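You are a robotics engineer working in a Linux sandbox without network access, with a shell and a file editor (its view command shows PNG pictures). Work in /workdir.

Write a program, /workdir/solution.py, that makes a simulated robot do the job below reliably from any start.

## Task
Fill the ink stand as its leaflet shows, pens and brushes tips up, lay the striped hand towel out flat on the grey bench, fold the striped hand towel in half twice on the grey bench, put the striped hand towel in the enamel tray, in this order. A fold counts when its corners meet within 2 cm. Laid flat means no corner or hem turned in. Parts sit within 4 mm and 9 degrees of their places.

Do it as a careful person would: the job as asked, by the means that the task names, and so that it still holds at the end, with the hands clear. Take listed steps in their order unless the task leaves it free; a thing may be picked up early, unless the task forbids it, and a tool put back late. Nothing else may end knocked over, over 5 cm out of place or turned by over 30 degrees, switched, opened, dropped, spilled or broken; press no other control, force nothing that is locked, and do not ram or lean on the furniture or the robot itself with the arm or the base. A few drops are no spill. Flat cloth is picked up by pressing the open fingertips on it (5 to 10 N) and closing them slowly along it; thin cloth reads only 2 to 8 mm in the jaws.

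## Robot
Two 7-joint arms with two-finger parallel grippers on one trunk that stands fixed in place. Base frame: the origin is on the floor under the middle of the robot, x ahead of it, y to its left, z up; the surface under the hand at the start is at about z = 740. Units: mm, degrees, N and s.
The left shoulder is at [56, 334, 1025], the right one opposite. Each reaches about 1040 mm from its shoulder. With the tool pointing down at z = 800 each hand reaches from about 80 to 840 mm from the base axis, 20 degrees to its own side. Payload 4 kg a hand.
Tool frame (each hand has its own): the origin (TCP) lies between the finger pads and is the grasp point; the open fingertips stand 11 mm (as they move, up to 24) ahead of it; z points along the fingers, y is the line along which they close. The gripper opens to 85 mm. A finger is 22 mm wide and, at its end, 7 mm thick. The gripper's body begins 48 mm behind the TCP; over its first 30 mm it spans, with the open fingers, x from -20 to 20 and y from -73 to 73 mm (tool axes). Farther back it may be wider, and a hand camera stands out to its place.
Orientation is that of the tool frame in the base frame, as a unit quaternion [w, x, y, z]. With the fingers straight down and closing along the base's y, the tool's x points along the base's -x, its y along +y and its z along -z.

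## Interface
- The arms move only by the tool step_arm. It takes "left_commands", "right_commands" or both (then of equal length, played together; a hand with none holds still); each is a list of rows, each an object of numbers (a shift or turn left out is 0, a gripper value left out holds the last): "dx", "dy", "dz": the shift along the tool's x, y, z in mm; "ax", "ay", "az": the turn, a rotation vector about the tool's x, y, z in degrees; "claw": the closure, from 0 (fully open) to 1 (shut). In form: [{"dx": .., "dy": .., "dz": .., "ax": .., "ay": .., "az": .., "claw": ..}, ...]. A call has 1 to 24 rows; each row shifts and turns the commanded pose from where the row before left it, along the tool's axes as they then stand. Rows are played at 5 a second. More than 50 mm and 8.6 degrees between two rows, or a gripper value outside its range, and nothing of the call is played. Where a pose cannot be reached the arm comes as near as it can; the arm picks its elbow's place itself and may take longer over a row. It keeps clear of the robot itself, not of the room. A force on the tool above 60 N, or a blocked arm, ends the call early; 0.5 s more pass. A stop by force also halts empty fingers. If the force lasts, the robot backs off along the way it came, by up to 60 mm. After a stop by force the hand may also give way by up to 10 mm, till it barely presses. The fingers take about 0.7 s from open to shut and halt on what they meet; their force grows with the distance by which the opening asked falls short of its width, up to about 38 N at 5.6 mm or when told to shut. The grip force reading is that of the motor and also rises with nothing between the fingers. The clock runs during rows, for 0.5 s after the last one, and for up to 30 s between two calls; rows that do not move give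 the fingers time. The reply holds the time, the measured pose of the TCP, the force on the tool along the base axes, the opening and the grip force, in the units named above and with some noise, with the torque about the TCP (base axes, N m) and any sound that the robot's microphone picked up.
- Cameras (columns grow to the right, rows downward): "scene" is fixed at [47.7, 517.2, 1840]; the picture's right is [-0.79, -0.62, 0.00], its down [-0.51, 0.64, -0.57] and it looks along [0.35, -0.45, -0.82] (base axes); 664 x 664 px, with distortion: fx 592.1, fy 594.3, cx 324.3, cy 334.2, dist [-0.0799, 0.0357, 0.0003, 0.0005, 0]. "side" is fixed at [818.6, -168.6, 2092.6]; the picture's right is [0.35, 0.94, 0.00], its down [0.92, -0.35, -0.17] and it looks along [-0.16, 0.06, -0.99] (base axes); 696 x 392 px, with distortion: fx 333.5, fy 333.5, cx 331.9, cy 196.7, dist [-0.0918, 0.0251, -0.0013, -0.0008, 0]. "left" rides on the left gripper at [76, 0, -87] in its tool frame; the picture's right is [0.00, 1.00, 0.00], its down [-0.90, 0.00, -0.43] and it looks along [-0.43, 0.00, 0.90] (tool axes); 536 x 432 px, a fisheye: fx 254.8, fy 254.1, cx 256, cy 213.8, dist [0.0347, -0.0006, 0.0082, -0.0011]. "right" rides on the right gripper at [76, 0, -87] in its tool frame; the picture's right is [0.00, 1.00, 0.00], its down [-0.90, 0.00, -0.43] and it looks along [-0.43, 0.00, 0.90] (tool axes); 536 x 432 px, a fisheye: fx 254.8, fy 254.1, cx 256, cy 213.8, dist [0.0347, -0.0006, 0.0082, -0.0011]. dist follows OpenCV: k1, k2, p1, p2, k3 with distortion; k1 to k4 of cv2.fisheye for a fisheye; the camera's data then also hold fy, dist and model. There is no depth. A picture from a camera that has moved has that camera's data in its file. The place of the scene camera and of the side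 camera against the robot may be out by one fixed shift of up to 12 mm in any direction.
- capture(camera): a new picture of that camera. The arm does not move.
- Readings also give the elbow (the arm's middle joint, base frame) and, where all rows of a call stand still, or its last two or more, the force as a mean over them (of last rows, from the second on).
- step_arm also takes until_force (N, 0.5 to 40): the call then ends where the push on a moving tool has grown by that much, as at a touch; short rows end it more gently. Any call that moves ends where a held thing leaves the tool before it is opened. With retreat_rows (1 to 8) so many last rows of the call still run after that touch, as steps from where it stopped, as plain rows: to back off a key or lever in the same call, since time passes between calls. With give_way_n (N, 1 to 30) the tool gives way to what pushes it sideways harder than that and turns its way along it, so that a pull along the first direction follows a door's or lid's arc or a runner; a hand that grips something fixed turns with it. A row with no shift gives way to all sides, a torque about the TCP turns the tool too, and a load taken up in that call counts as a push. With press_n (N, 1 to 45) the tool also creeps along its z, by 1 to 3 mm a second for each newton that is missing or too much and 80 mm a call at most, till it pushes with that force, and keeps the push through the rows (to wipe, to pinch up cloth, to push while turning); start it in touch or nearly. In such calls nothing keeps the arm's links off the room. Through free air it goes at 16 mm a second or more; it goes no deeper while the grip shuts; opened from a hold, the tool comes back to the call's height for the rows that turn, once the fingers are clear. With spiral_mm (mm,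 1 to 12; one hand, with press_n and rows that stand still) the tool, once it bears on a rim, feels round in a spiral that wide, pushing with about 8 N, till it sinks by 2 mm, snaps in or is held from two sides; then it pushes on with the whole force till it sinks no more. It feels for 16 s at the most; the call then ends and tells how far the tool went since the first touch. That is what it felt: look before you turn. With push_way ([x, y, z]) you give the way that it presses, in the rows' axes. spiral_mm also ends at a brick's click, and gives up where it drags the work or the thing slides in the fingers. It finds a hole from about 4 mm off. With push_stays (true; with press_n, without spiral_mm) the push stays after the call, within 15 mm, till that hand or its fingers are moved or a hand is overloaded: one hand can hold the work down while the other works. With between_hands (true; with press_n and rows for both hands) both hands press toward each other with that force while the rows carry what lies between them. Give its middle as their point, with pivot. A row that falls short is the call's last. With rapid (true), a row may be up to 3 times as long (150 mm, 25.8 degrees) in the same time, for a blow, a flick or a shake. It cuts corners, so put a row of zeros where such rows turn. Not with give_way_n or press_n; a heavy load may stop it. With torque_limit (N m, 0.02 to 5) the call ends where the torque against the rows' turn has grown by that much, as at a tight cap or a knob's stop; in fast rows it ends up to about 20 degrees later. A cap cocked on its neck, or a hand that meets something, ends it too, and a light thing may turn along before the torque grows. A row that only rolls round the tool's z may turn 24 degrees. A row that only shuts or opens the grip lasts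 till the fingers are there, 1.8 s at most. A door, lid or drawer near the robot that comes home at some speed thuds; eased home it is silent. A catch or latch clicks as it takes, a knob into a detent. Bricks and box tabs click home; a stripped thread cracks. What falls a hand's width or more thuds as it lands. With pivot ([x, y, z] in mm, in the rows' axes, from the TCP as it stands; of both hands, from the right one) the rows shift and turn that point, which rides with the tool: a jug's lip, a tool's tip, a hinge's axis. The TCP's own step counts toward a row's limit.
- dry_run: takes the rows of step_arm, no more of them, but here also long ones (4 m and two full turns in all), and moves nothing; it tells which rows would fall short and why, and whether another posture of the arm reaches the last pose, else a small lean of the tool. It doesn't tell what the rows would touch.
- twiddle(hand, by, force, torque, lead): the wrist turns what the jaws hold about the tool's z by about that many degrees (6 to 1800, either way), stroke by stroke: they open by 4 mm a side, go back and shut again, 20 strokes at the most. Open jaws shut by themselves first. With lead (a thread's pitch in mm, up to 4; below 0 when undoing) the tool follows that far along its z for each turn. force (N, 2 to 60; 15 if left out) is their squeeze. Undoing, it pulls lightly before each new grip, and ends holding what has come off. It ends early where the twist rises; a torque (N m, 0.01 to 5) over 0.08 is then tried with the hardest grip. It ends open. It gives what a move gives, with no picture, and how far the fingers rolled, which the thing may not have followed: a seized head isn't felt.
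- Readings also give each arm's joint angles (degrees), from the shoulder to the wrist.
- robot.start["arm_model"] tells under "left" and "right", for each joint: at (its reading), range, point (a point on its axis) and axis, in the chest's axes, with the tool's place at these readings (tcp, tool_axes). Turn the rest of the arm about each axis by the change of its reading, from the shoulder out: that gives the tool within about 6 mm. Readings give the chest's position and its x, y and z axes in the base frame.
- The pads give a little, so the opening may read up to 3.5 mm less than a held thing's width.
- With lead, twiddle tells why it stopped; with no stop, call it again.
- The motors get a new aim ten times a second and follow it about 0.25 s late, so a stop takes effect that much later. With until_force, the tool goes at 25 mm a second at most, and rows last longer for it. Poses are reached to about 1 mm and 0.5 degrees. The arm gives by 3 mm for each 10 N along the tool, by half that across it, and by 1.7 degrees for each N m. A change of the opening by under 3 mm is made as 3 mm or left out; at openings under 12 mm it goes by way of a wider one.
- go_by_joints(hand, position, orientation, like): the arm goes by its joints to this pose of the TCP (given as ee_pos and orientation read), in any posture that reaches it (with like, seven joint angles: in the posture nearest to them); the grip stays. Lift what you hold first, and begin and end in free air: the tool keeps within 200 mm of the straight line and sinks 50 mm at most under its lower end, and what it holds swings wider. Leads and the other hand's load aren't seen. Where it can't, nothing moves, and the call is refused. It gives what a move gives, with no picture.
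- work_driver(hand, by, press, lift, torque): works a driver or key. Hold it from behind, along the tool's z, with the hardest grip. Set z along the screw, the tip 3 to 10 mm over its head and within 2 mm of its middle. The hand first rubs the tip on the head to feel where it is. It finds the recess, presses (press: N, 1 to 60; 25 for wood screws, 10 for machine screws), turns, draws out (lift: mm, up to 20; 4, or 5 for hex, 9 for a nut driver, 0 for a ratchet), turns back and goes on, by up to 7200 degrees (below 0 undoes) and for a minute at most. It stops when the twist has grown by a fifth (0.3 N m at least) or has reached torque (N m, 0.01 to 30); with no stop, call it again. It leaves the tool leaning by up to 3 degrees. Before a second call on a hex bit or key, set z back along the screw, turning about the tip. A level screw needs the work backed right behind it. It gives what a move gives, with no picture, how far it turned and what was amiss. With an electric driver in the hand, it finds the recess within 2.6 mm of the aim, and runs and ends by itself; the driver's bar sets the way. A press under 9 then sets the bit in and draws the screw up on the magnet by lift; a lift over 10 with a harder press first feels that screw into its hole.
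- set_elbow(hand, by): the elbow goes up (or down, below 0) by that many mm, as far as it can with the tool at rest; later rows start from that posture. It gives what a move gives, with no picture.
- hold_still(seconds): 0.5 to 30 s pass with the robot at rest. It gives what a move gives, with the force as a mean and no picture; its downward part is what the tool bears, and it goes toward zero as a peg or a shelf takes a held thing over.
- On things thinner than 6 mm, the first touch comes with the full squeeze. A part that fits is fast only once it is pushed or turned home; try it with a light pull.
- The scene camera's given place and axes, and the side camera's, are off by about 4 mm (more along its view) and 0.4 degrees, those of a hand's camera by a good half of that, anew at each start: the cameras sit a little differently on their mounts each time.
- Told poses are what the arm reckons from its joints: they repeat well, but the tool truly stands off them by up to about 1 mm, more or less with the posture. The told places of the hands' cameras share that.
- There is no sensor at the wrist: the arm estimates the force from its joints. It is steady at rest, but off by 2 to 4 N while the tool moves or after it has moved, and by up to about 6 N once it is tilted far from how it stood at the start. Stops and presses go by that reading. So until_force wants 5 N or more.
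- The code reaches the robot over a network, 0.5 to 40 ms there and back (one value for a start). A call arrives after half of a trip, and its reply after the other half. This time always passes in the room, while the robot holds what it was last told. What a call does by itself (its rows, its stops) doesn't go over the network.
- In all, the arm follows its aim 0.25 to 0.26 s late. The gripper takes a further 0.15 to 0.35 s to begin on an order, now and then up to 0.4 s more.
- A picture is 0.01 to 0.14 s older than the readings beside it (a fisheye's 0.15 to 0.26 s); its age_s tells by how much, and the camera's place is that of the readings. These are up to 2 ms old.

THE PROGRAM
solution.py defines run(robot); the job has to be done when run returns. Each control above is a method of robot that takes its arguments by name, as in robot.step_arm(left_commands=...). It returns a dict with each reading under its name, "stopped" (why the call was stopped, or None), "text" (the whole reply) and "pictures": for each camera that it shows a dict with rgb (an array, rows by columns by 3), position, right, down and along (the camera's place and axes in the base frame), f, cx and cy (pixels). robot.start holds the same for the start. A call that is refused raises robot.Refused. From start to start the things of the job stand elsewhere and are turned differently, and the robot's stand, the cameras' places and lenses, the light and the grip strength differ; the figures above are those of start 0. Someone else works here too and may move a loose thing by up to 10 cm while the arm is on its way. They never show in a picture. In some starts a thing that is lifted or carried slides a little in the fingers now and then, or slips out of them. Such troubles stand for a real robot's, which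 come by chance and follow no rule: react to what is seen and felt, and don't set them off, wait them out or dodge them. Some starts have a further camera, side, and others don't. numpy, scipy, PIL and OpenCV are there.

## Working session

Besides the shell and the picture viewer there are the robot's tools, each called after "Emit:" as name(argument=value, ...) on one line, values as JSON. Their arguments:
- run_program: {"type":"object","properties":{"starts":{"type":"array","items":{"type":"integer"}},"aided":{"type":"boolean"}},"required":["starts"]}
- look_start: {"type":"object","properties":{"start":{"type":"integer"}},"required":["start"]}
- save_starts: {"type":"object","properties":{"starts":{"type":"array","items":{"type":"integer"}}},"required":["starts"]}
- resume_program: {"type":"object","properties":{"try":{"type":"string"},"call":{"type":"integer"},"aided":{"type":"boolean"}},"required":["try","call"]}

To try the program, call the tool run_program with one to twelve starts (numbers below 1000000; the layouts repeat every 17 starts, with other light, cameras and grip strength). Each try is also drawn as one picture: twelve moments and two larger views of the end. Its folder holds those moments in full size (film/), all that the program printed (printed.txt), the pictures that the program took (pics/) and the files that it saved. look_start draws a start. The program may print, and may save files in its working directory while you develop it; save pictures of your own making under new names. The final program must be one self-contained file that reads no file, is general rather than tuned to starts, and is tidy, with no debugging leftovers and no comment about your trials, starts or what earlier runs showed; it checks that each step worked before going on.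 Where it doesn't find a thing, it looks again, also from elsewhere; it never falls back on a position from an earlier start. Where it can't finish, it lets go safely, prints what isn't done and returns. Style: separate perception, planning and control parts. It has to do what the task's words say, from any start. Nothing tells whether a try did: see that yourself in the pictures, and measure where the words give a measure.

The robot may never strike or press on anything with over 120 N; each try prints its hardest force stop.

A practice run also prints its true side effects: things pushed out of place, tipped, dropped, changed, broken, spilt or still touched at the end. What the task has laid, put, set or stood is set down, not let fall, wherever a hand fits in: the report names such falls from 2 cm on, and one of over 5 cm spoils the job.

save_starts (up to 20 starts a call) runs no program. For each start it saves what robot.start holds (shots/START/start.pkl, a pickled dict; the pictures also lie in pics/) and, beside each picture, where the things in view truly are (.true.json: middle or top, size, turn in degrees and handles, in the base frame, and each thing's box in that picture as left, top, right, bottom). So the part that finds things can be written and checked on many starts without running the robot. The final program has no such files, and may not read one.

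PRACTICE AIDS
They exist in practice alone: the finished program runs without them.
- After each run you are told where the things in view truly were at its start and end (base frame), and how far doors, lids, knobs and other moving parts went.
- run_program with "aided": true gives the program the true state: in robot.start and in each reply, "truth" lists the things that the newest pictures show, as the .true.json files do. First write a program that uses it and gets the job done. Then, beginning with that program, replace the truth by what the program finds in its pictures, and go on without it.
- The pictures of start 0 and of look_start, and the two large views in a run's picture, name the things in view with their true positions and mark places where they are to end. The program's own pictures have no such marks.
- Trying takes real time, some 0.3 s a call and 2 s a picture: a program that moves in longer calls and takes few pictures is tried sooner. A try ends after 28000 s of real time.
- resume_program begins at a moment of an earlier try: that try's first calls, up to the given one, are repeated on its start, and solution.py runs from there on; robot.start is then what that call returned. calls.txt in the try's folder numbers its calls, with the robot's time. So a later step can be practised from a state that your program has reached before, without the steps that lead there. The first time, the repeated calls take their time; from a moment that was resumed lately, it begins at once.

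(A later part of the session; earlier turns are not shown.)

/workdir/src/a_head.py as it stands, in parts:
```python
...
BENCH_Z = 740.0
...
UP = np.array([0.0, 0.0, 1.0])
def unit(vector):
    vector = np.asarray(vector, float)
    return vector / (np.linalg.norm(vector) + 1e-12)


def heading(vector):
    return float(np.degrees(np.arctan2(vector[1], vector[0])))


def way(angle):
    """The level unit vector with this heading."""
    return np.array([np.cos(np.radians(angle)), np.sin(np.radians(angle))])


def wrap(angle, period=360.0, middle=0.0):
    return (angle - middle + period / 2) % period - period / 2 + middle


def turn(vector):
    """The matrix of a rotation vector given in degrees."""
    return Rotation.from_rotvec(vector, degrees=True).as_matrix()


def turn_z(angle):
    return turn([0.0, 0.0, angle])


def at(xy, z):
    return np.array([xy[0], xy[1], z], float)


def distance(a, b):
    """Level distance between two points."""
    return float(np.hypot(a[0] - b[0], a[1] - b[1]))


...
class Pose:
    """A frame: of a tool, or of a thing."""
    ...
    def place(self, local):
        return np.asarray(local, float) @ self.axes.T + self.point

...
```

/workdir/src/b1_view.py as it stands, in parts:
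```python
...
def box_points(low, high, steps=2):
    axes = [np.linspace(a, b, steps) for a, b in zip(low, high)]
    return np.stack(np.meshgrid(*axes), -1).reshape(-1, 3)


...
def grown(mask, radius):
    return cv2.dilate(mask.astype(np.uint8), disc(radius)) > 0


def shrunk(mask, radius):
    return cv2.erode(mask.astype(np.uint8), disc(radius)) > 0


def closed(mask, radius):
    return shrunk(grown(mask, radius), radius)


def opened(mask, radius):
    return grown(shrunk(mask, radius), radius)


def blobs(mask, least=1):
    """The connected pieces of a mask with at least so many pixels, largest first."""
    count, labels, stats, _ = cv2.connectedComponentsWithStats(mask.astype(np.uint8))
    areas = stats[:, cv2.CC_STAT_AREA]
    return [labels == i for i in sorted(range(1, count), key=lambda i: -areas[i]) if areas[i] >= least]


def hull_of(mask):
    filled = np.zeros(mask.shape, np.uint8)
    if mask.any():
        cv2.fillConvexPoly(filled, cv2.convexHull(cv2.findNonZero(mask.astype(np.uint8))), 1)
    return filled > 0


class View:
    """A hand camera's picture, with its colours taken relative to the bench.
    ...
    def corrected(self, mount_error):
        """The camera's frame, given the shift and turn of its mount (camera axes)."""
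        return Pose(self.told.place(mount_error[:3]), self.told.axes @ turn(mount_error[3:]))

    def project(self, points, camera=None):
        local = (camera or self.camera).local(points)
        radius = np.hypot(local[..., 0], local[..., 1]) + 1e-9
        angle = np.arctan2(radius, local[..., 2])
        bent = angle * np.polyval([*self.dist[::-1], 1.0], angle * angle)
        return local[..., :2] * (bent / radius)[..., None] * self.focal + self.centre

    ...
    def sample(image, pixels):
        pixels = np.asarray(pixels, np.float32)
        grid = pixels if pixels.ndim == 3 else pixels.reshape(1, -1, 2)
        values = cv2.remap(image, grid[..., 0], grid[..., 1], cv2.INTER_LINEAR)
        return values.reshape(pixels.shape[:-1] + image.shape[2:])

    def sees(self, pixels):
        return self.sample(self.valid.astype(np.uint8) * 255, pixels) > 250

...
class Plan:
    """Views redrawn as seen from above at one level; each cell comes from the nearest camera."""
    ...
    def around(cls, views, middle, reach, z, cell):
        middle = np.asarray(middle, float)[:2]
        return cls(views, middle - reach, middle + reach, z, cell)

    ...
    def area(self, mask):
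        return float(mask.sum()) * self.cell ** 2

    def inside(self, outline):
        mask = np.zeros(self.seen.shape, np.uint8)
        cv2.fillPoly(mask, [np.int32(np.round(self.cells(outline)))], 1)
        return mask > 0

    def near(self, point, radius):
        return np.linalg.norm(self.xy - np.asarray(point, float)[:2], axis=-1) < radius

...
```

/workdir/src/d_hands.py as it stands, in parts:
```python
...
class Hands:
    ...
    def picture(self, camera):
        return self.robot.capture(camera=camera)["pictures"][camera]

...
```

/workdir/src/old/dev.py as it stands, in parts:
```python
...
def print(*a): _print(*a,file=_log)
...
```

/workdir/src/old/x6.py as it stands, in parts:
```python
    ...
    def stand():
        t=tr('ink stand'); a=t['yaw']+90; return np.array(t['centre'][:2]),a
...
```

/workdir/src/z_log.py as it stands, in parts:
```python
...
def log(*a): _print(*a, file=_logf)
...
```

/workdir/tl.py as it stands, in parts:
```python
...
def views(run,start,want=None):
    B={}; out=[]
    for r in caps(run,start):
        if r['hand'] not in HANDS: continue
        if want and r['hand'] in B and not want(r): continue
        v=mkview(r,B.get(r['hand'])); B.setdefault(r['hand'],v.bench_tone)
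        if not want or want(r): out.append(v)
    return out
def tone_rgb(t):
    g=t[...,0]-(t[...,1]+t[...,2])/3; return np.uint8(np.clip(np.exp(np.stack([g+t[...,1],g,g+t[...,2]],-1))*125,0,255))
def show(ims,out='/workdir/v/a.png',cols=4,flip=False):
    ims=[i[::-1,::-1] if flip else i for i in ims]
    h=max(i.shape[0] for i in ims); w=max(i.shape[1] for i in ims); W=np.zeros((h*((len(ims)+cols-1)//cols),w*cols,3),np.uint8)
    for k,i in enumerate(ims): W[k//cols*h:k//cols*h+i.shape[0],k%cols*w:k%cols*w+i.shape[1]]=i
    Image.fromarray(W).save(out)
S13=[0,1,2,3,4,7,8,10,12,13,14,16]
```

View /workdir/v/a.png

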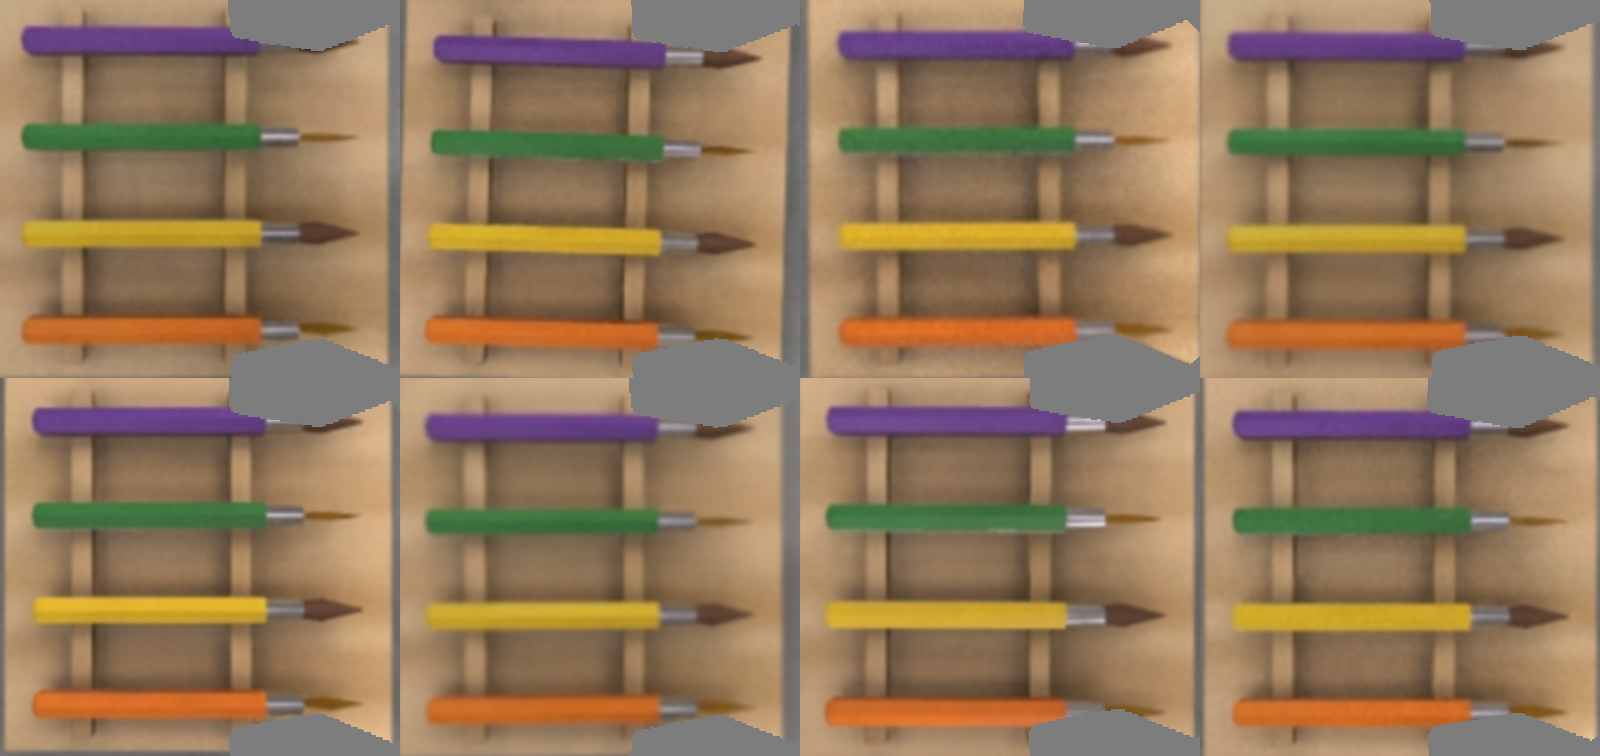

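```bash
cd /workdir && cat > src/b2_things.py <<'EOF'
# --------------------------------------------------------------------------------------
# Perception: the things on the bench
# --------------------------------------------------------------------------------------

STAND_SIZE = np.array([92.0, 224.0])
STAND_TOP = BENCH_Z + 26.0
SEAT_Z = BENCH_Z + 6.0
BOARD_TOP = BENCH_Z + 9.0
TRAY_SIZE = np.array([240.0, 190.0])
TRAY_TOP = BENCH_Z + 25.0
TRAY_FLOOR = BENCH_Z + 4.0
PEN_SHAFT = 106.0

# Each colour as a test on brightness, red/green and blue/green, relative to the bench.
COLOURS = {
    "bench": lambda light, red, blue: (abs(light) < 0.25) & (abs(red) < 0.045) & (abs(blue) < 0.05),
    "black": lambda light, red, blue: (light < -0.42) & (abs(red - 0.03) < 0.13) & (abs(blue) < 0.13),
    "red": lambda light, red, blue: (red > 0.52) & (blue > -0.3) & (blue < 0.25),
    "blue": lambda light, red, blue: (blue > 0.33) & (red < 0.1) & (blue + red > 0.17),
    "green": lambda light, red, blue: (red < -0.22) & (blue < -0.25),
    "orange": lambda light, red, blue: (red > 0.4) & (blue < -0.5),
    "purple": lambda light, red, blue: (red > 0.2) & (blue > 0.28),
    "yellow": lambda light, red, blue: (red > 0.0) & (red < 0.32) & (blue < -0.7),
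    "white": lambda light, red, blue: (light > 0.14) & (abs(red - 0.05) < 0.075) & (abs(blue + 0.01) < 0.075),
    "brown": lambda light, red, blue: (light < -0.1) & (red > 0.15) & (red < 0.52) & (blue > -0.4) & (blue < 0.0),
    "wood": lambda light, red, blue: (light > -0.1) & (red > 0.11) & (red < 0.3) & (blue > -0.5) & (blue < -0.18),
    "stripe": lambda light, red, blue: (blue - red > 0.16) & (blue > 0.04) & (red < -0.04) & (blue + red < 0.17),
    "cream": lambda light, red, blue: (light > -0.55) & (red > 0.045) & (red < 0.19) & (blue < -0.045) & (blue > -0.21),
}


def coloured(picture, colour):
    """The mask of a colour in a View or a Plan."""
    return COLOURS[colour](*np.moveaxis(picture.tones, -1, 0)) & (picture.valid if isinstance(picture, View) else picture.seen)


def ring_points(radius, z, count=16):
    return np.array([at(way(angle) * radius, z) for angle in np.arange(count) * 360.0 / count])


@dataclass(frozen=True, eq=False)
class Shape:
    """A kind of part. Its frame has the origin in the middle of its foot and z along its axis."""
    width: float
    height: float
    hull: np.ndarray


BOTTLE = Shape(32.0, 55.0, np.vstack([box_points((-16, -16, 0), (16, 16, 37)), ring_points(10.0, 55.0)]))
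POT = Shape(38.0, 52.0, np.vstack([ring_points(19.0, 0.0), ring_points(19.0, 52.0)]))
PEN = Shape(12.0, 150.0, np.vstack([ring_points(6.0, 0.0, 8), ring_points(6.0, PEN_SHAFT, 8)]))


@dataclass(frozen=True, eq=False)
class Part:
    name: str
    shape: Shape
    colour: str
    seat: tuple


# The leaflet's steps in their order; seats are in the stand's frame (x to its back, y to the left).
PARTS = (
    Part("black ink bottle", BOTTLE, "black", (-18.0, 84.0)),
    Part("red ink bottle", BOTTLE, "red", (-18.0, 30.0)),
    Part("blue ink bottle", BOTTLE, "blue", (-18.0, -24.0)),
    Part("rinsing pot", POT, "white", (-18.0, -80.0)),
    Part("green dip pen", PEN, "green", (30.0, 84.0)),
    Part("orange dip pen", PEN, "orange", (30.0, 30.0)),
    Part("purple ink brush", PEN, "purple", (30.0, -24.0)),
    Part("yellow ink brush", PEN, "yellow", (30.0, -80.0)),
)


def level_frame(xy, z, yaw):
    return Pose(at(xy, z), turn_z(yaw))


def footprint(frame, size):
    return frame.place(np.array([[1, 1, 0], [-1, 1, 0], [-1, -1, 0], [1, -1, 0]]) * at(np.asarray(size) / 2, 0))[:, :2]


def tilt_of(pose):
    return float(np.degrees(np.arccos(np.clip(pose.axes[2, 2], -1.0, 1.0))))


def lying_frame(foot, z, top_heading):
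    """The frame of a part on its side, its y level."""
    axis = at(way(top_heading), 0.0)
    return Pose(at(foot, z), np.array([-UP, np.cross(UP, axis), axis]).T)


def find_leaflet(plan):
    """Frame at the middle of the leaflet's foot (x to its back), and the mask that it hides."""
    pieces = blobs(closed(coloured(plan, "white"), 8 / plan.cell), 4000 / plan.cell ** 2)
    far = [piece for piece in pieces if plan.xy[piece][:, 0].min() > 560]
    if not far:
        return None, np.zeros(plan.seen.shape, bool)
    mask = hull_of(far[0])
    points = plan.xy[mask]
    hull = cv2.convexHull(points.astype(np.float32))[:, 0]
    edges = np.roll(hull, -1, 0) - hull
    near_side = (hull + edges / 2)[:, 0] < points[:, 0].mean()
    yaw = wrap(heading(edges[np.argmax(np.linalg.norm(edges, axis=1) * near_side)]) + 90.0, 180.0)
    depth, along = points @ way(yaw), points @ way(yaw + 90.0)
    foot = along[depth < depth.min() + 25.0]
    return level_frame(way(yaw) * depth.min() + way(yaw + 90.0) * (foot.min() + foot.max()) / 2, BENCH_Z, yaw), grown(mask, 10 / plan.cell)


def find_stand(plan, hidden=None):
    """The stand's top, roughly, from its brown outline."""
    brown = coloured(plan, "brown") if hidden is None else coloured(plan, "brown") & ~hidden
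    for piece in blobs(closed(opened(brown, 3 / plan.cell), 8 / plan.cell), 5000 / plan.cell ** 2):
        middle, angle, length, width = plan.rectangle(piece)
        if 195 < length < 265 and 60 < width < 135 and abs(wrap(angle - 90.0, 180.0)) < 50:
            return level_frame(middle, STAND_TOP, wrap(angle - 90.0, 180.0))
    return None


def stand_edges():
    """Points on the edges of the stand's top, their normals away from the hollow, and which are its outline."""
    points, normals, outline = [], [], []

    def rectangle(middle, size, counts, is_outline):
        for axis in (0, 1):
            for sign in (1.0, -1.0):
                for share in np.linspace(-0.4, 0.4, counts[axis]):
                    normal, along = np.eye(2)[axis] * sign, np.eye(2)[1 - axis]
                    points.append(middle + (normal / 2 + along * share) * size)
                    normals.append(normal)
                    outline.append(is_outline)

    rectangle(np.zeros(2), STAND_SIZE, (20, 10), True)
    for part in PARTS:
        if part.shape is BOTTLE:
            rectangle(np.array(part.seat), np.array([33.0, 33.0]), (5, 5), False)
            continue
        radius, count = (19.3, 20) if part.shape is POT else (6.5, 12)
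        for normal in ring_points(1.0, 0.0, count)[:, :2]:
            points.append(part.seat + normal * radius)
            normals.append(normal)
            outline.append(False)
    return np.c_[points, np.zeros(len(points))], np.c_[normals, np.zeros(len(points))], np.array(outline)


def rising_edges(view, camera, image, points, normals, reach):
    """For each point the pixel where `image` rises most steeply along its normal, and by how much per mm."""
    offsets = np.arange(-reach, reach + 0.01, 0.25)
    pixels = view.project(points[:, None] + offsets[None, :, None] * normals[:, None], camera)
    slopes = 4.0 * ndimage.gaussian_filter1d(view.sample(image, pixels), 3.0, axis=1, order=1, mode="nearest")
    best, index = slopes.argmax(1), np.arange(len(points))
    clear = (best > 0) & (best < len(offsets) - 1) & view.sees(pixels).all(1)
    return pixels[index, best], slopes[index, best] * clear


def fit_stand(views, stand, calibrate=False):
    """Fit the stand's edges in the views; returns its frame, the mount error and the share of edges that agree."""
    points, normals, outline = stand_edges()
    greys = [view.rgb.astype(np.float32).mean(-1) for view in views]
    browns = [coloured(view, "brown").astype(np.float32) for view in views]
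    benches = [(np.abs(view.tones[..., 1]) < 0.06).astype(np.float32) * (view.tones[..., 0] < 0.12) for view in views]
    values = np.r_[stand.point[:2], stand.yaw, np.zeros(6 if calibrate else 0)]

    def placed(values):
        frame = level_frame(values, STAND_TOP, values[2])
        cameras = [view.corrected(values[3:]) if calibrate else view.camera for view in views]
        return frame.place(points), normals @ frame.axes.T, cameras

    def misses(values):
        world, _, cameras = placed(values)
        parts = [((view.project(world[use], camera) - found) * across).sum(1)
                 for view, camera, (use, found, across) in zip(views, cameras, matches)]
        return np.concatenate(parts + ([values[3:] / [4, 4, 6, 0.5, 0.5, 0.5]] if calibrate else []))

    for reach in (9.0, 5.0, 3.0, 2.0):
        world, outward, cameras = placed(values)
        matches = []
        for view, camera, grey, brown, bench in zip(views, cameras, greys, browns, benches):
            found, rise = rising_edges(view, camera, grey, world, outward, reach)
            step = (view.project(world + outward, camera) - view.project(world - outward, camera)) / 2
            beyond, before = found + 4.0 * step, found - 4.0 * step
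            clean = np.where(outline, view.sample(brown, before) * view.sample(bench, beyond), view.sample(brown, beyond)) > 0.5
            faces_away = ((camera.point - world) * outward).sum(1) < np.where(outline, 0.0, 7.0)
            use = clean & faces_away & (rise > 1.5)
            matches.append((use, found[use], step[use] / (step[use] ** 2).sum(1)[:, None]))
        if sum(use.sum() for use, _, _ in matches) < 30:
            return stand, np.zeros(6), 0.0
        values = least_squares(misses, values, loss="cauchy", f_scale=reach / 6).x
    agreeing = (np.abs(misses(values)) < 0.8).sum() / (len(points) * len(views))
    return level_frame(values, STAND_TOP, values[2]), values[3:], float(agreeing)


def find_board(plan):
    for piece in blobs(closed(opened(coloured(plan, "wood"), 5 / plan.cell), 25 / plan.cell), 25000 / plan.cell ** 2):
        middle, angle, length, width = plan.rectangle(piece)
        return level_frame(middle, BOARD_TOP, angle), np.array([length, width])
    return None, None


def find_tray(plan, hidden=None):
    """The tray's rim, from its broad white floor."""
    white = coloured(plan, "white") if hidden is None else coloured(plan, "white") & ~hidden
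    white = closed(white, 10 / plan.cell) & ~grown(coloured(plan, "stripe"), 6 / plan.cell)
    for piece in blobs(opened(white, 28 / plan.cell), 22000 / plan.cell ** 2):
        middle, angle, length, width = plan.rectangle(piece)
        if 205 < length < 275 and 160 < width < 225:
            return level_frame(middle, TRAY_TOP, angle)
    return None


def find_towel(plan, hidden):
    """The mask of the towel: the cream and blue patch that has the most stripes."""
    stripes = coloured(plan, "stripe") & ~hidden
    cloth = (coloured(plan, "cream") | stripes | coloured(plan, "white")) & ~hidden
    pieces = blobs(opened(closed(cloth, 4 / plan.cell), 4 / plan.cell), 3000 / plan.cell ** 2)
    best = max(pieces, key=lambda piece: (piece & stripes).sum(), default=None)
    if best is None or plan.area(best & stripes) < 200:
        return None
    return ndimage.binary_fill_holes(best)


def whiteness(tones):
    return tones[..., 0] - np.maximum(0.0, tones[..., 1] - 0.1) - np.maximum(0.0, -tones[..., 2] - 0.07)


def rim_contrast(plan):
    """For each cell, how much a pot's rim around it is whiter than what lies inside and outside it."""
    white = whiteness(plan.tones)
    cells = np.stack(np.indices(white.shape)[::-1], -1).astype(np.float32)
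    sectors = []
    for angle in range(0, 360, 30):
        inner, rim, outer = (View.sample(white, cells + way(angle) * radius / plan.cell) for radius in (12.0, 17.3, 23.0))
        sectors.append(np.minimum(rim - inner, 0.3) + np.minimum(rim - outer, 0.3) - 0.5 * np.maximum(0.0, 0.1 - rim))
    return np.sort(sectors, 0)[1:7].mean(0) * plan.seen


def part_spots(part, views, low, high, hidden):
    """Places where a part may be, the likeliest first; `hidden(plan)` masks what is known to be something else."""
    plan = Plan(views, low, high, BENCH_Z + {BOTTLE: 35.0, POT: 54.0, PEN: 20.0}[part.shape], 2.0)
    free = plan.seen & ~hidden(plan)
    if part.shape is POT:
        score = rim_contrast(plan) * free
        peaks = (score > 0.12) & (score == ndimage.maximum_filter(score, 15))
        return [plan.xy[peaks][index] for index in np.argsort(-score[peaks])]
    spots = []
    mask = closed(opened(coloured(plan, part.colour) & free, 1), 2)
    for piece in blobs(mask, 250 / plan.cell ** 2):
        middle, _, length, width = plan.rectangle(piece)
        if part.shape is PEN and 50 < length < 190 and width < 28:
            spots.append((abs(length - PEN_SHAFT), middle))
        elif part.shape is BOTTLE and length < 85 and width > 20:
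            spots.append((abs(np.log(plan.area(piece) / 1300.0)), middle))
    return [middle for _, middle in sorted(spots, key=lambda spot: spot[0])]


BEARINGS = ring_points(1.0, 0.0, 32)[:, :2]


def silhouette(part, view, spot):
    """How far a part's patch reaches in each bearing of the picture, which reaches are in full view, and mm per pixel."""
    middle = at(spot, BENCH_Z + 28.0)
    scale = np.linalg.norm(middle - view.camera.point) / view.focal[0]
    rows, columns = np.indices(view.valid.shape)
    gap = np.hypot(*(np.stack([columns, rows]) - view.project(middle)[:, None, None])) * scale
    mask = opened(coloured(view, part.colour), 1) & (gap < (100.0 if part.shape is PEN else 55.0))
    pieces = [piece for piece in blobs(closed(mask, 4.0 / scale), 150 / scale ** 2) if gap[piece].min() < 25.0]
    if not pieces:
        return None
    pixels = np.argwhere(pieces[0])[:, ::-1].astype(float)
    reaches = pixels @ BEARINGS.T
    return reaches.max(0) + 0.5, view.sees(pixels[reaches.argmax(0)] + 2.0 * BEARINGS), scale


def fit_silhouettes(part, views, outlines, start, level):
    """Shift and turn a part from `start` till it fills its outlines; with `level` it only turns about the vertical."""
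    middle = start.place(part.shape.hull.mean(0))

    def posed(values):
        swing = turn([0.0, 0.0, values[4]] if level else [values[5], values[6], values[4]])
        return Pose(middle + values[:3] + swing @ (start.point - middle), swing @ start.axes)

    def misses(values):
        points = posed(values).place(part.shape.hull)
        parts = [(((view.project(points) @ BEARINGS.T).max(0) - reach) * scale + values[3])[seen]
                 for view, (reach, seen, scale) in zip(views, outlines)]
        return np.concatenate(parts + [[values[2] / (8.0 if len(views) > 1 else 1.0), values[3] * 2.0], values[4:] / 200.0])

    fit = least_squares(misses, np.zeros(5 if level else 7), loss="soft_l1", f_scale=0.7, xtol=1e-3, ftol=1e-4)
    return posed(fit.x), float(np.mean(np.minimum(np.abs(fit.fun), 4.0)))


def pen_tip_first(view, pose):
    """Turn a pen's frame end for end if the ferrule and nib show beyond its foot."""
    def contrast(start, sign):
        line = pose.place(np.outer(start + sign * np.arange(4.0, 34.0, 2.0), UP))
        beside = unit(np.cross(pose.axes[:, 2], UP)) * 8.0
        pixels = [view.project(line + beside * side) for side in (0, 1, -1)]
        middle, left, right = (view.sample(view.tones, row) for row in pixels)
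        seen = view.sees(np.stack(pixels)).all(0)
        change = np.minimum(np.linalg.norm(middle - left, axis=1), np.linalg.norm(middle - right, axis=1))
        return change[seen].mean() if seen.sum() > 4 else 0.12

    if contrast(0.0, -1.0) > contrast(PEN_SHAFT, 1.0):
        return Pose(pose.place(UP * PEN_SHAFT), pose.axes * [1.0, -1.0, -1.0])
    return pose


def fit_pot(views, spot):
    """An upright pot, from its rim."""
    def best_at(top, near, reach, cell):
        plans = [Plan.around([view], near, reach + 25.0, top, cell) for view in views]
        score = np.mean([rim_contrast(plan) for plan in plans], 0) * plans[0].near(near, reach)
        score = cv2.GaussianBlur(score.astype(np.float32), (0, 0), 0.8 / cell)
        return float(score.max()), plans[0].xy.reshape(-1, 2)[score.argmax()], top

    feet = (BENCH_Z, SEAT_Z, BOARD_TOP, STAND_TOP) if len(views) > 1 else (BENCH_Z,)
    _, middle, top = max((best_at(foot + POT.height, spot, 25.0, 1.0) for foot in feet), key=lambda found: found[0])
    score, middle, top = best_at(top, middle, 4.0, 0.4)
    return level_frame(middle, top - POT.height, 0.0) if score > 0.15 else None


def fit_part(part, views, spot):
    """The frame of a part near `spot`, standing, lying or leaning; None unless the views agree with it."""
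    if part.shape is POT:
        return fit_pot(views, spot)
    outlines = [silhouette(part, view, spot) for view in views]
    if any(outline is None or outline[1].sum() < 12 for outline in outlines):
        return None
    length = part.shape.hull[:, 2].max()
    if part.shape is PEN:
        starts = [lying_frame(spot - way(angle) * length / 2, BENCH_Z + 20.0, angle) for angle in range(0, 180, 45)]
    else:
        starts = [level_frame(spot, BENCH_Z + 2.0, angle) for angle in (0, 30, 60)]
        starts += [lying_frame(spot - way(angle) * length / 2, BENCH_Z + 18.0, angle) for angle in range(0, 360, 60)]
    pose, miss = min((fit_silhouettes(part, views, outlines, start, True) for start in starts), key=lambda fit: fit[1])
    if len(views) > 1 and miss > 0.45:
        leaning, less = fit_silhouettes(part, views, outlines, pose, False)
        if less < 0.65 * miss and abs(tilt_of(leaning) - tilt_of(pose)) > 6.0:
            pose, miss = leaning, less
    fit_part.miss = miss
    if miss > (1.3 if len(views) > 1 else 2.2):
        return None
    return pen_tip_first(views[0], pose) if part.shape is PEN else pose


EOF
cat > t3.py <<'EOF'
from tl import *
import time
ims=[]
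for s in S13:
    A=views(13,s); V=A[:3]; T={}
    for v in V: T.update(v.rec['T'])
    P=Plan(V,(150,-850),(1000,560),760,2.); lf,hid=find_leaflet(P); st=find_stand(P,hid); bd,sz=find_board(P); tr=find_tray(P,hid)
    def e(f,n,o=90):
        if f is None: return n[-5:]+':None'
        if n not in T: return n[-5:]+':?'
        return '%s:%d,%d,%d'%(n[-5:],*(f.point[:2]-T[n]['centre'][:2]),wrap(f.yaw-T[n]['yaw']-o))
    h2=hid|P.inside(footprint(tr,TRAY_SIZE+14))|P.inside(footprint(bd,sz+6)); tw=find_towel(P,h2)
    out=[e(lf,'ink stand leaflet'),e(st,'ink stand'),e(bd,'pen board'),sz.astype(int),e(tr,'enamel tray')]
    for p in PARTS:
        sp=part_spots(p,V,(150,-850),(1000,560),lambda pl:hid)
        if p.name in T: out.append([int(distance(x,T[p.name]['centre'])) for x in sp])
        else: out.append('hid%d'%len(sp))
    print(s,*out)
    im=tone_rgb(P.tones); im[tw&~shrunk(tw,1)]=(255,0,0); im[hid&~shrunk(hid,1)]=(0,255,0); ims.append(im[:340,40:660])
    o=[]
    for p in PARTS[:4]:
        W=[v for v in A if v.rec['tag']==p.name]
        if not W: continue
        t=W[1].rec['T'].get(p.name) or T[p.name]; t0=time.time(); fit_part.miss=0; f=fit_part(p,W,np.array(t['centre'][:2])+[4,-3])
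        o.append('%s:%s m%.2f'%(p.colour,'None' if f is None else '%s y%d t%d/%d'%(np.round(f.place(UP*p.shape.height/2)-t['centre'],1),wrap(f.yaw-t['yaw'],90),tilt_of(f),t['tilt']),fit_part.miss))
    W=[v for v in A if v.rec['tag']=='pens']
    for p in PARTS[4:]:
        t=T[p.name]; f=fit_part(p,W,np.array(t['centre'][:2])+[4,20]); o.append('%s:%s'%(p.colour[0],'None' if f is None else np.round(f.place(UP*75)-t['centre']).astype(int)))
    print('    ',*o)
show(ims,cols=3,flip=True)
EOF
time python3 t3.py
```

```text
0 aflet:? stand:8,0,0 board:5,1,0 [308 184]  tray:6,0,0 [3, 807, 183] [9] [7] [8] [22] [23] [22] [23]
     black:[ 3.3 -0.1 -9.9] y1 t0/0 m0.86 red:[ 2.9 -0.9  5. ] y1 t0/0 m1.26 blue:None m0.00 white:[5.2 0.8 0. ] y-6 t0/0 m0.00 g:[ 4  4 -4] o:[ 2  3 -4] p:[ 5  4 -4] y:[ 2  4 -4]
1 aflet:-106,25,2 stand:1,2,0 board:0,-1,0 [311 204]  tray:-2,2,0 [3, 315, 481] [3] [3] [4, 198, 233] [24] [25] [24] [26]
     black:None m0.00 red:[-1.2  0.6  2.3] y-1 t0/0 m0.85 blue:[ 0.1  1.2 -5.3] y0 t0/0 m1.18 white:[-0.6  1.4  0. ] y-31 t0/0 m0.00 g:[-1  1 -4] o:[ 0  2 -5] p:[-1  1 -5] y:[-1  2 -5]
2 aflet:-103,18,0 stand:-2,-4,0 board:2,-11,1 [318 201]  tray:-2,-6,1 [9, 114, 159, 78] [5] [4] [4] [15] [15] [16] [16]
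     black:None m2.79 red:[-1.5 -1.4  0.6] y1 t0/0 m0.57 blue:[-3.2 -3.1  2.7] y1 t0/0 m0.67 white:[-1.8 -3.4  0. ] y-6 t0/0 m0.00 g:[ 2 -3 -4] o:[ 2 -3 -4] p:[ 3 -3 -4] y:[ 1 -3 -4]
3 aflet:-18,-255,61 stand:1,1,0 board:4,-5,0 [311 203]  tray:0,1,1 [10, 784] [3] [6] [4] [23] [24] [23] [24]
     black:[3.1 0.6 1.9] y0 t0/0 m0.79 red:[1.5 0.7 5.8] y-1 t0/0 m1.27 blue:[4.6 0.7 5.9] y-1 t0/0 m0.56 white:[2.2 0.8 0. ] y-3 t0/0 m0.00 g:[ 1  1 -4] o:[ 0  2 -4] p:[ 2  1 -4] y:[ 0  2 -4]
4 aflet:? stand:2,-4,0 board:4,-9,0 [311 202]  tray:2,-4,0 [7] [4] [7] [4, 5, 530] [18] [19] [18] [20]
     black:None m2.22 red:[ 2.6 -1.8  3. ] y1 t0/0 m0.92 blue:[ 3.6 -2.1 -0.1] y1 t0/0 m0.96 white:[ 3.2 -3.2  0. ] y16 t0/0 m0.00 g:[ 4  0 -4] o:[ 2  0 -6] p:[ 4  0 -5] y:[ 3  0 -5]
7 aflet:? stand:0,2,0 board:6,1,0 [310 196]  tray:0,2,0 [5] [3] [2] [4, 96] [28] [29] [24] [28]
     black:[ 2.1  0.2 -2.1] y0 t0/0 m0.75 red:[ 1.3 -1.4  1.7] y0 t0/0 m0.55 blue:None m1.31 white:[2.2 0.4 0. ] y-32 t0/0 m0.00 g:[ 1  3 -5] o:[ 1  3 -6] p:[ 2  3 -5] y:[ 0  3 -5]
8 aflet:? stand:2,-1,0 board:1,-2,1 [309 191]  tray:1,0,0 [6] [8] [3] [3] [21] [19] [21] [21]
     black:None m1.55 red:[-1.   1.9 -4.6] y2 t0/0 m0.96 blue:[2.3 2.  3.8] y-1 t0/0 m1.06 white:[2.4 1.2 0. ] y-41 t0/0 m0.00 g:[ 2  1 -4] o:[ 0  2 -4] p:[ 4  1 -4] y:[ 1  2 -4]
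10 aflet:-107,3,0 stand:-2,-3,0 board:0,-5,0 [308 206]  tray:-3,-5,0 [24, 39, 204, 175] [2] [2] [2] [25] [25] [25] [25]
     black:None m2.09 red:[ 1.5 -2.9  1. ] y-1 t0/0 m0.95 blue:None m1.66 white:[-1.4 -2.8  0. ] y-13 t0/0 m0.00 g:[ 1 -1 -4] o:[ 0 -1 -4] p:[ 3 -1 -4] y:[ 0 -1 -4]
12 aflet:? stand:-2,-2,0 board:0,-3,0 [315 195]  tray:-4,-8,0 [9, 239] [4] [1] [3] [16] [24] [17] [21]
     black:None m2.04 red:None m1.31 blue:[ 1.2 -0.6  8.9] y-1 t0/0 m0.91 white:[ 1.8 -1.8  0. ] y8 t0/0 m0.00 g:[ 0  0 -4] o:[-2  0 -4] p:[ 2 -1 -4] y:[-1 -1 -4]
13 aflet:-98,-26,0 stand:2,2,0 board:5,-1,0 [312 192]  tray:-1,3,-1 hid3 [6] [4] [2] [19] [25] [20] [23]
     red:[ 0.9 -2.3 -2.1] y-1 t0/0 m0.59 blue:[0.2 0.5 5. ] y-1 t0/0 m0.85 white:[ 6.4 -2.8  0. ] y11 t0/0 m0.00 g:[ 1 -2 -4] o:[-1 -2 -4] p:[ 3 -2 -4] y:[ 0 -2 -4]
14 aflet:-106,-9,0 stand:0,0,0 board:4,-4,0 [314 198]  tray:-5,-1,0 [11, 184, 229, 142] [17] [1] [4] [23] [25] [22] [25]
     black:None m1.57 red:[3.9 1.2 3.6] y-1 t90/90 m1.03 blue:None m1.31 white:[ 1.8 -0.8  0. ] y31 t0/0 m0.00 g:[ 0  0 -4] o:[-1  0 -4] p:[ 2 -1 -4] y:[-1  0 -4]
16 aflet:-107,-3,0 stand:0,0,0 board:0,-11,0 [310 208]  tray:1,3,0 [4, 660] [8] [3] [3] [20] [20] [19] [21]
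     black:None m2.65 red:[-1.4 -1.8  5.4] y1 t0/0 m0.77 blue:[-2.   1.   7.4] y-1 t0/0 m0.90 white:[0.4 2.2 0. ] y2 t0/0 m0.00 g:[-3  2 -5] o:[-2  3 -6] p:[-3  2 -6] y:[-3  2 -6]
real	0m22.407s
user	0m23.069s
sys	0m0.562s
```

View /workdir/v/a.png

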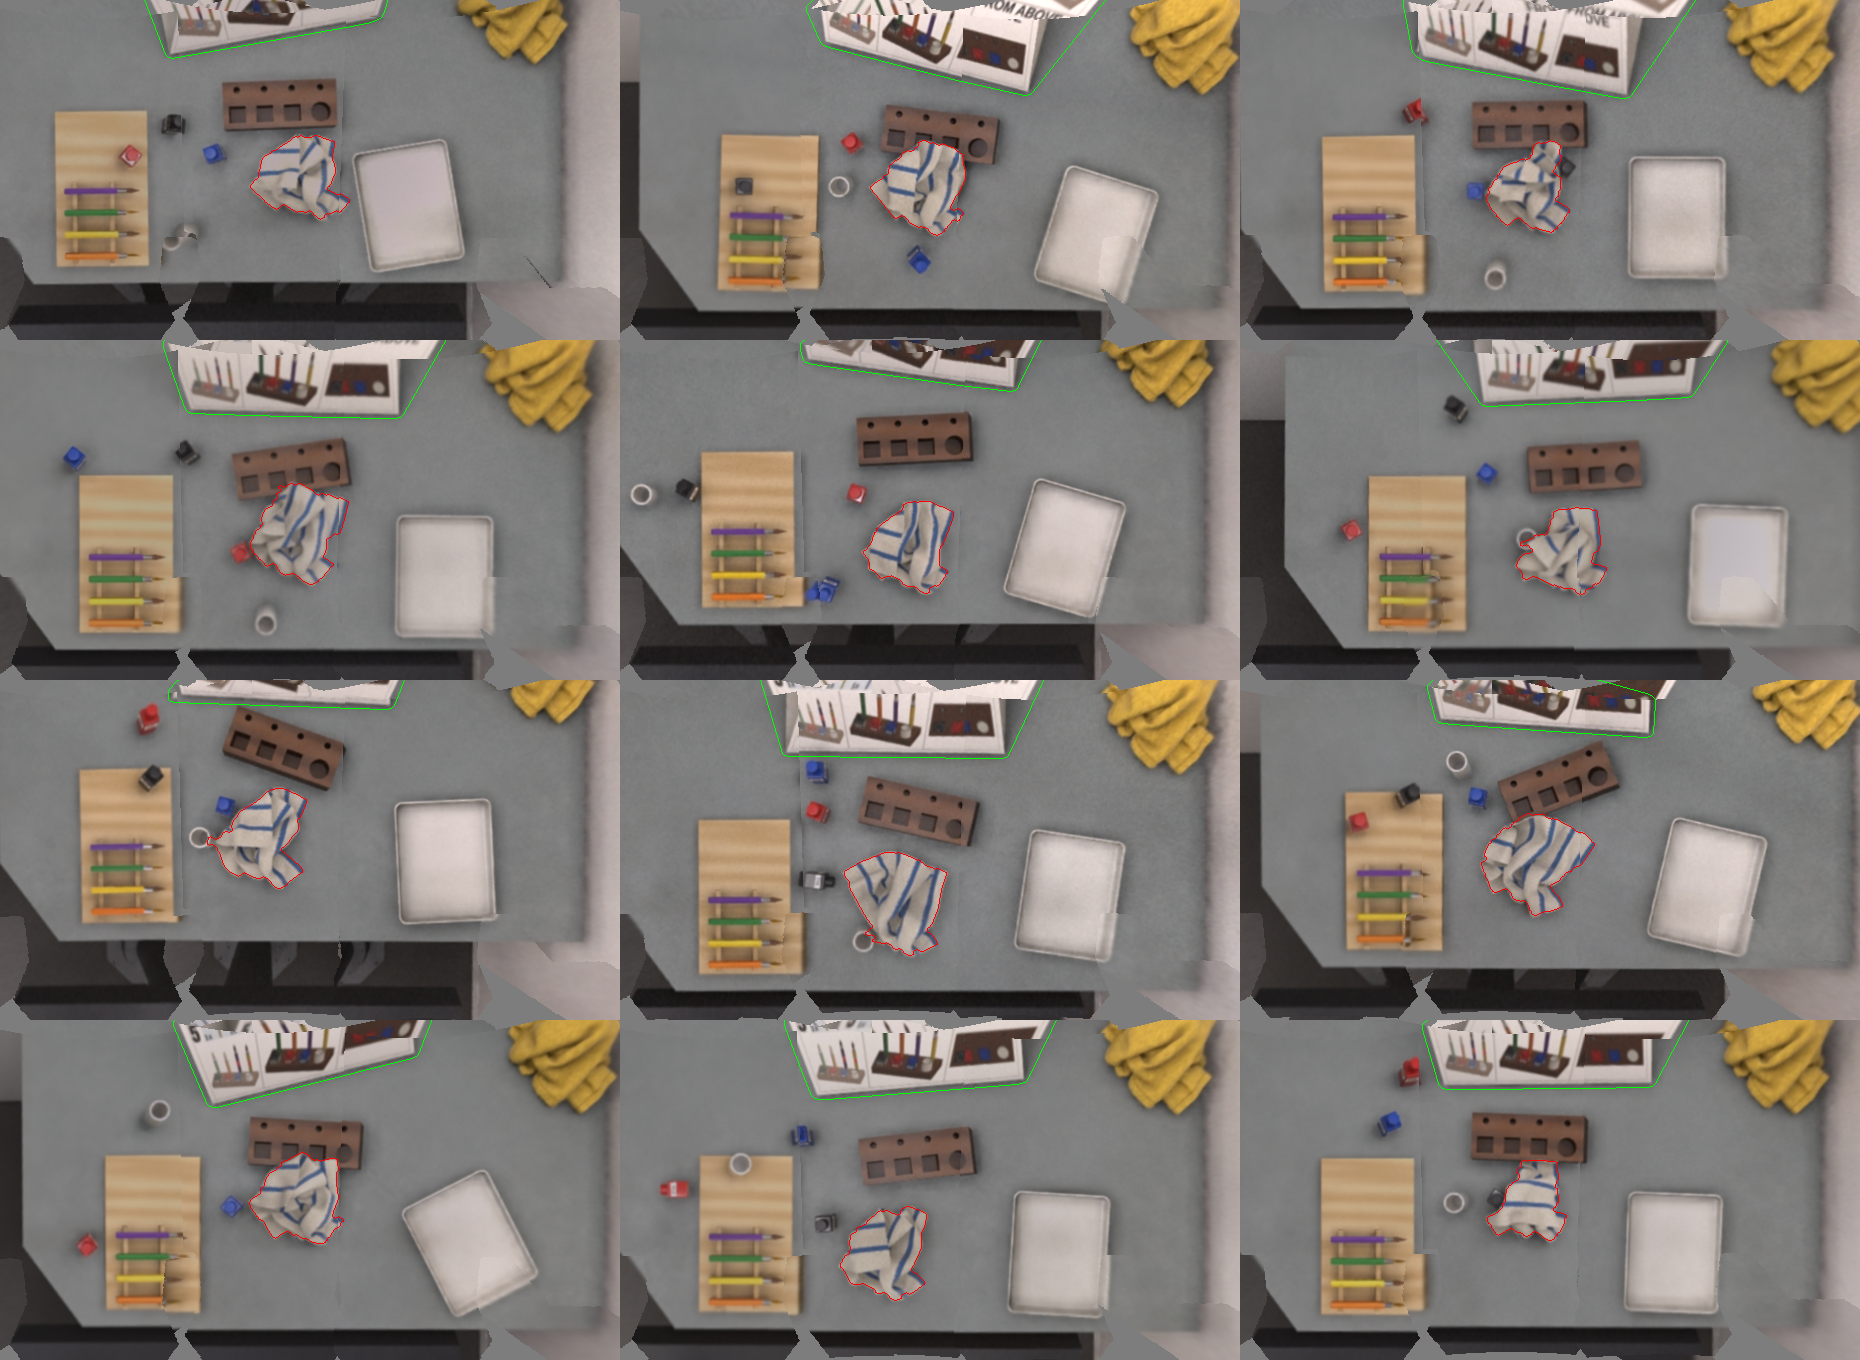

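```bash
cd /workdir && cat > t4.py <<'EOF'
from tl import *
ims=[]
for s,pi in [(0,0),(4,0),(8,0),(10,0),(12,0),(14,0),(3,0),(7,0),(7,2),(10,2),(14,2),(12,1),(0,1),(14,1)]:
    p=PARTS[pi]; W=views(13,s,lambda r:r['tag']==p.name); t=W[1].rec['T'][p.name]
    for v in W:
        c=v.project(np.array(t['centre'])); M=np.float32([[3,0,-3*c[0]+125],[0,3,-3*c[1]+125]])
        im=cv2.warpAffine(tone_rgb(v.tones),M,(250,250),flags=cv2.INTER_CUBIC); m=cv2.warpAffine(opened(coloured(v,p.colour),1).astype(np.uint8),M,(250,250),flags=cv2.INTER_NEAREST)>0
        im[m&~shrunk(m,1)]=(0,255,0); ims.append(im)
show(ims,cols=8)
EOF
python3 t4.py
```

```text
(no output)
```

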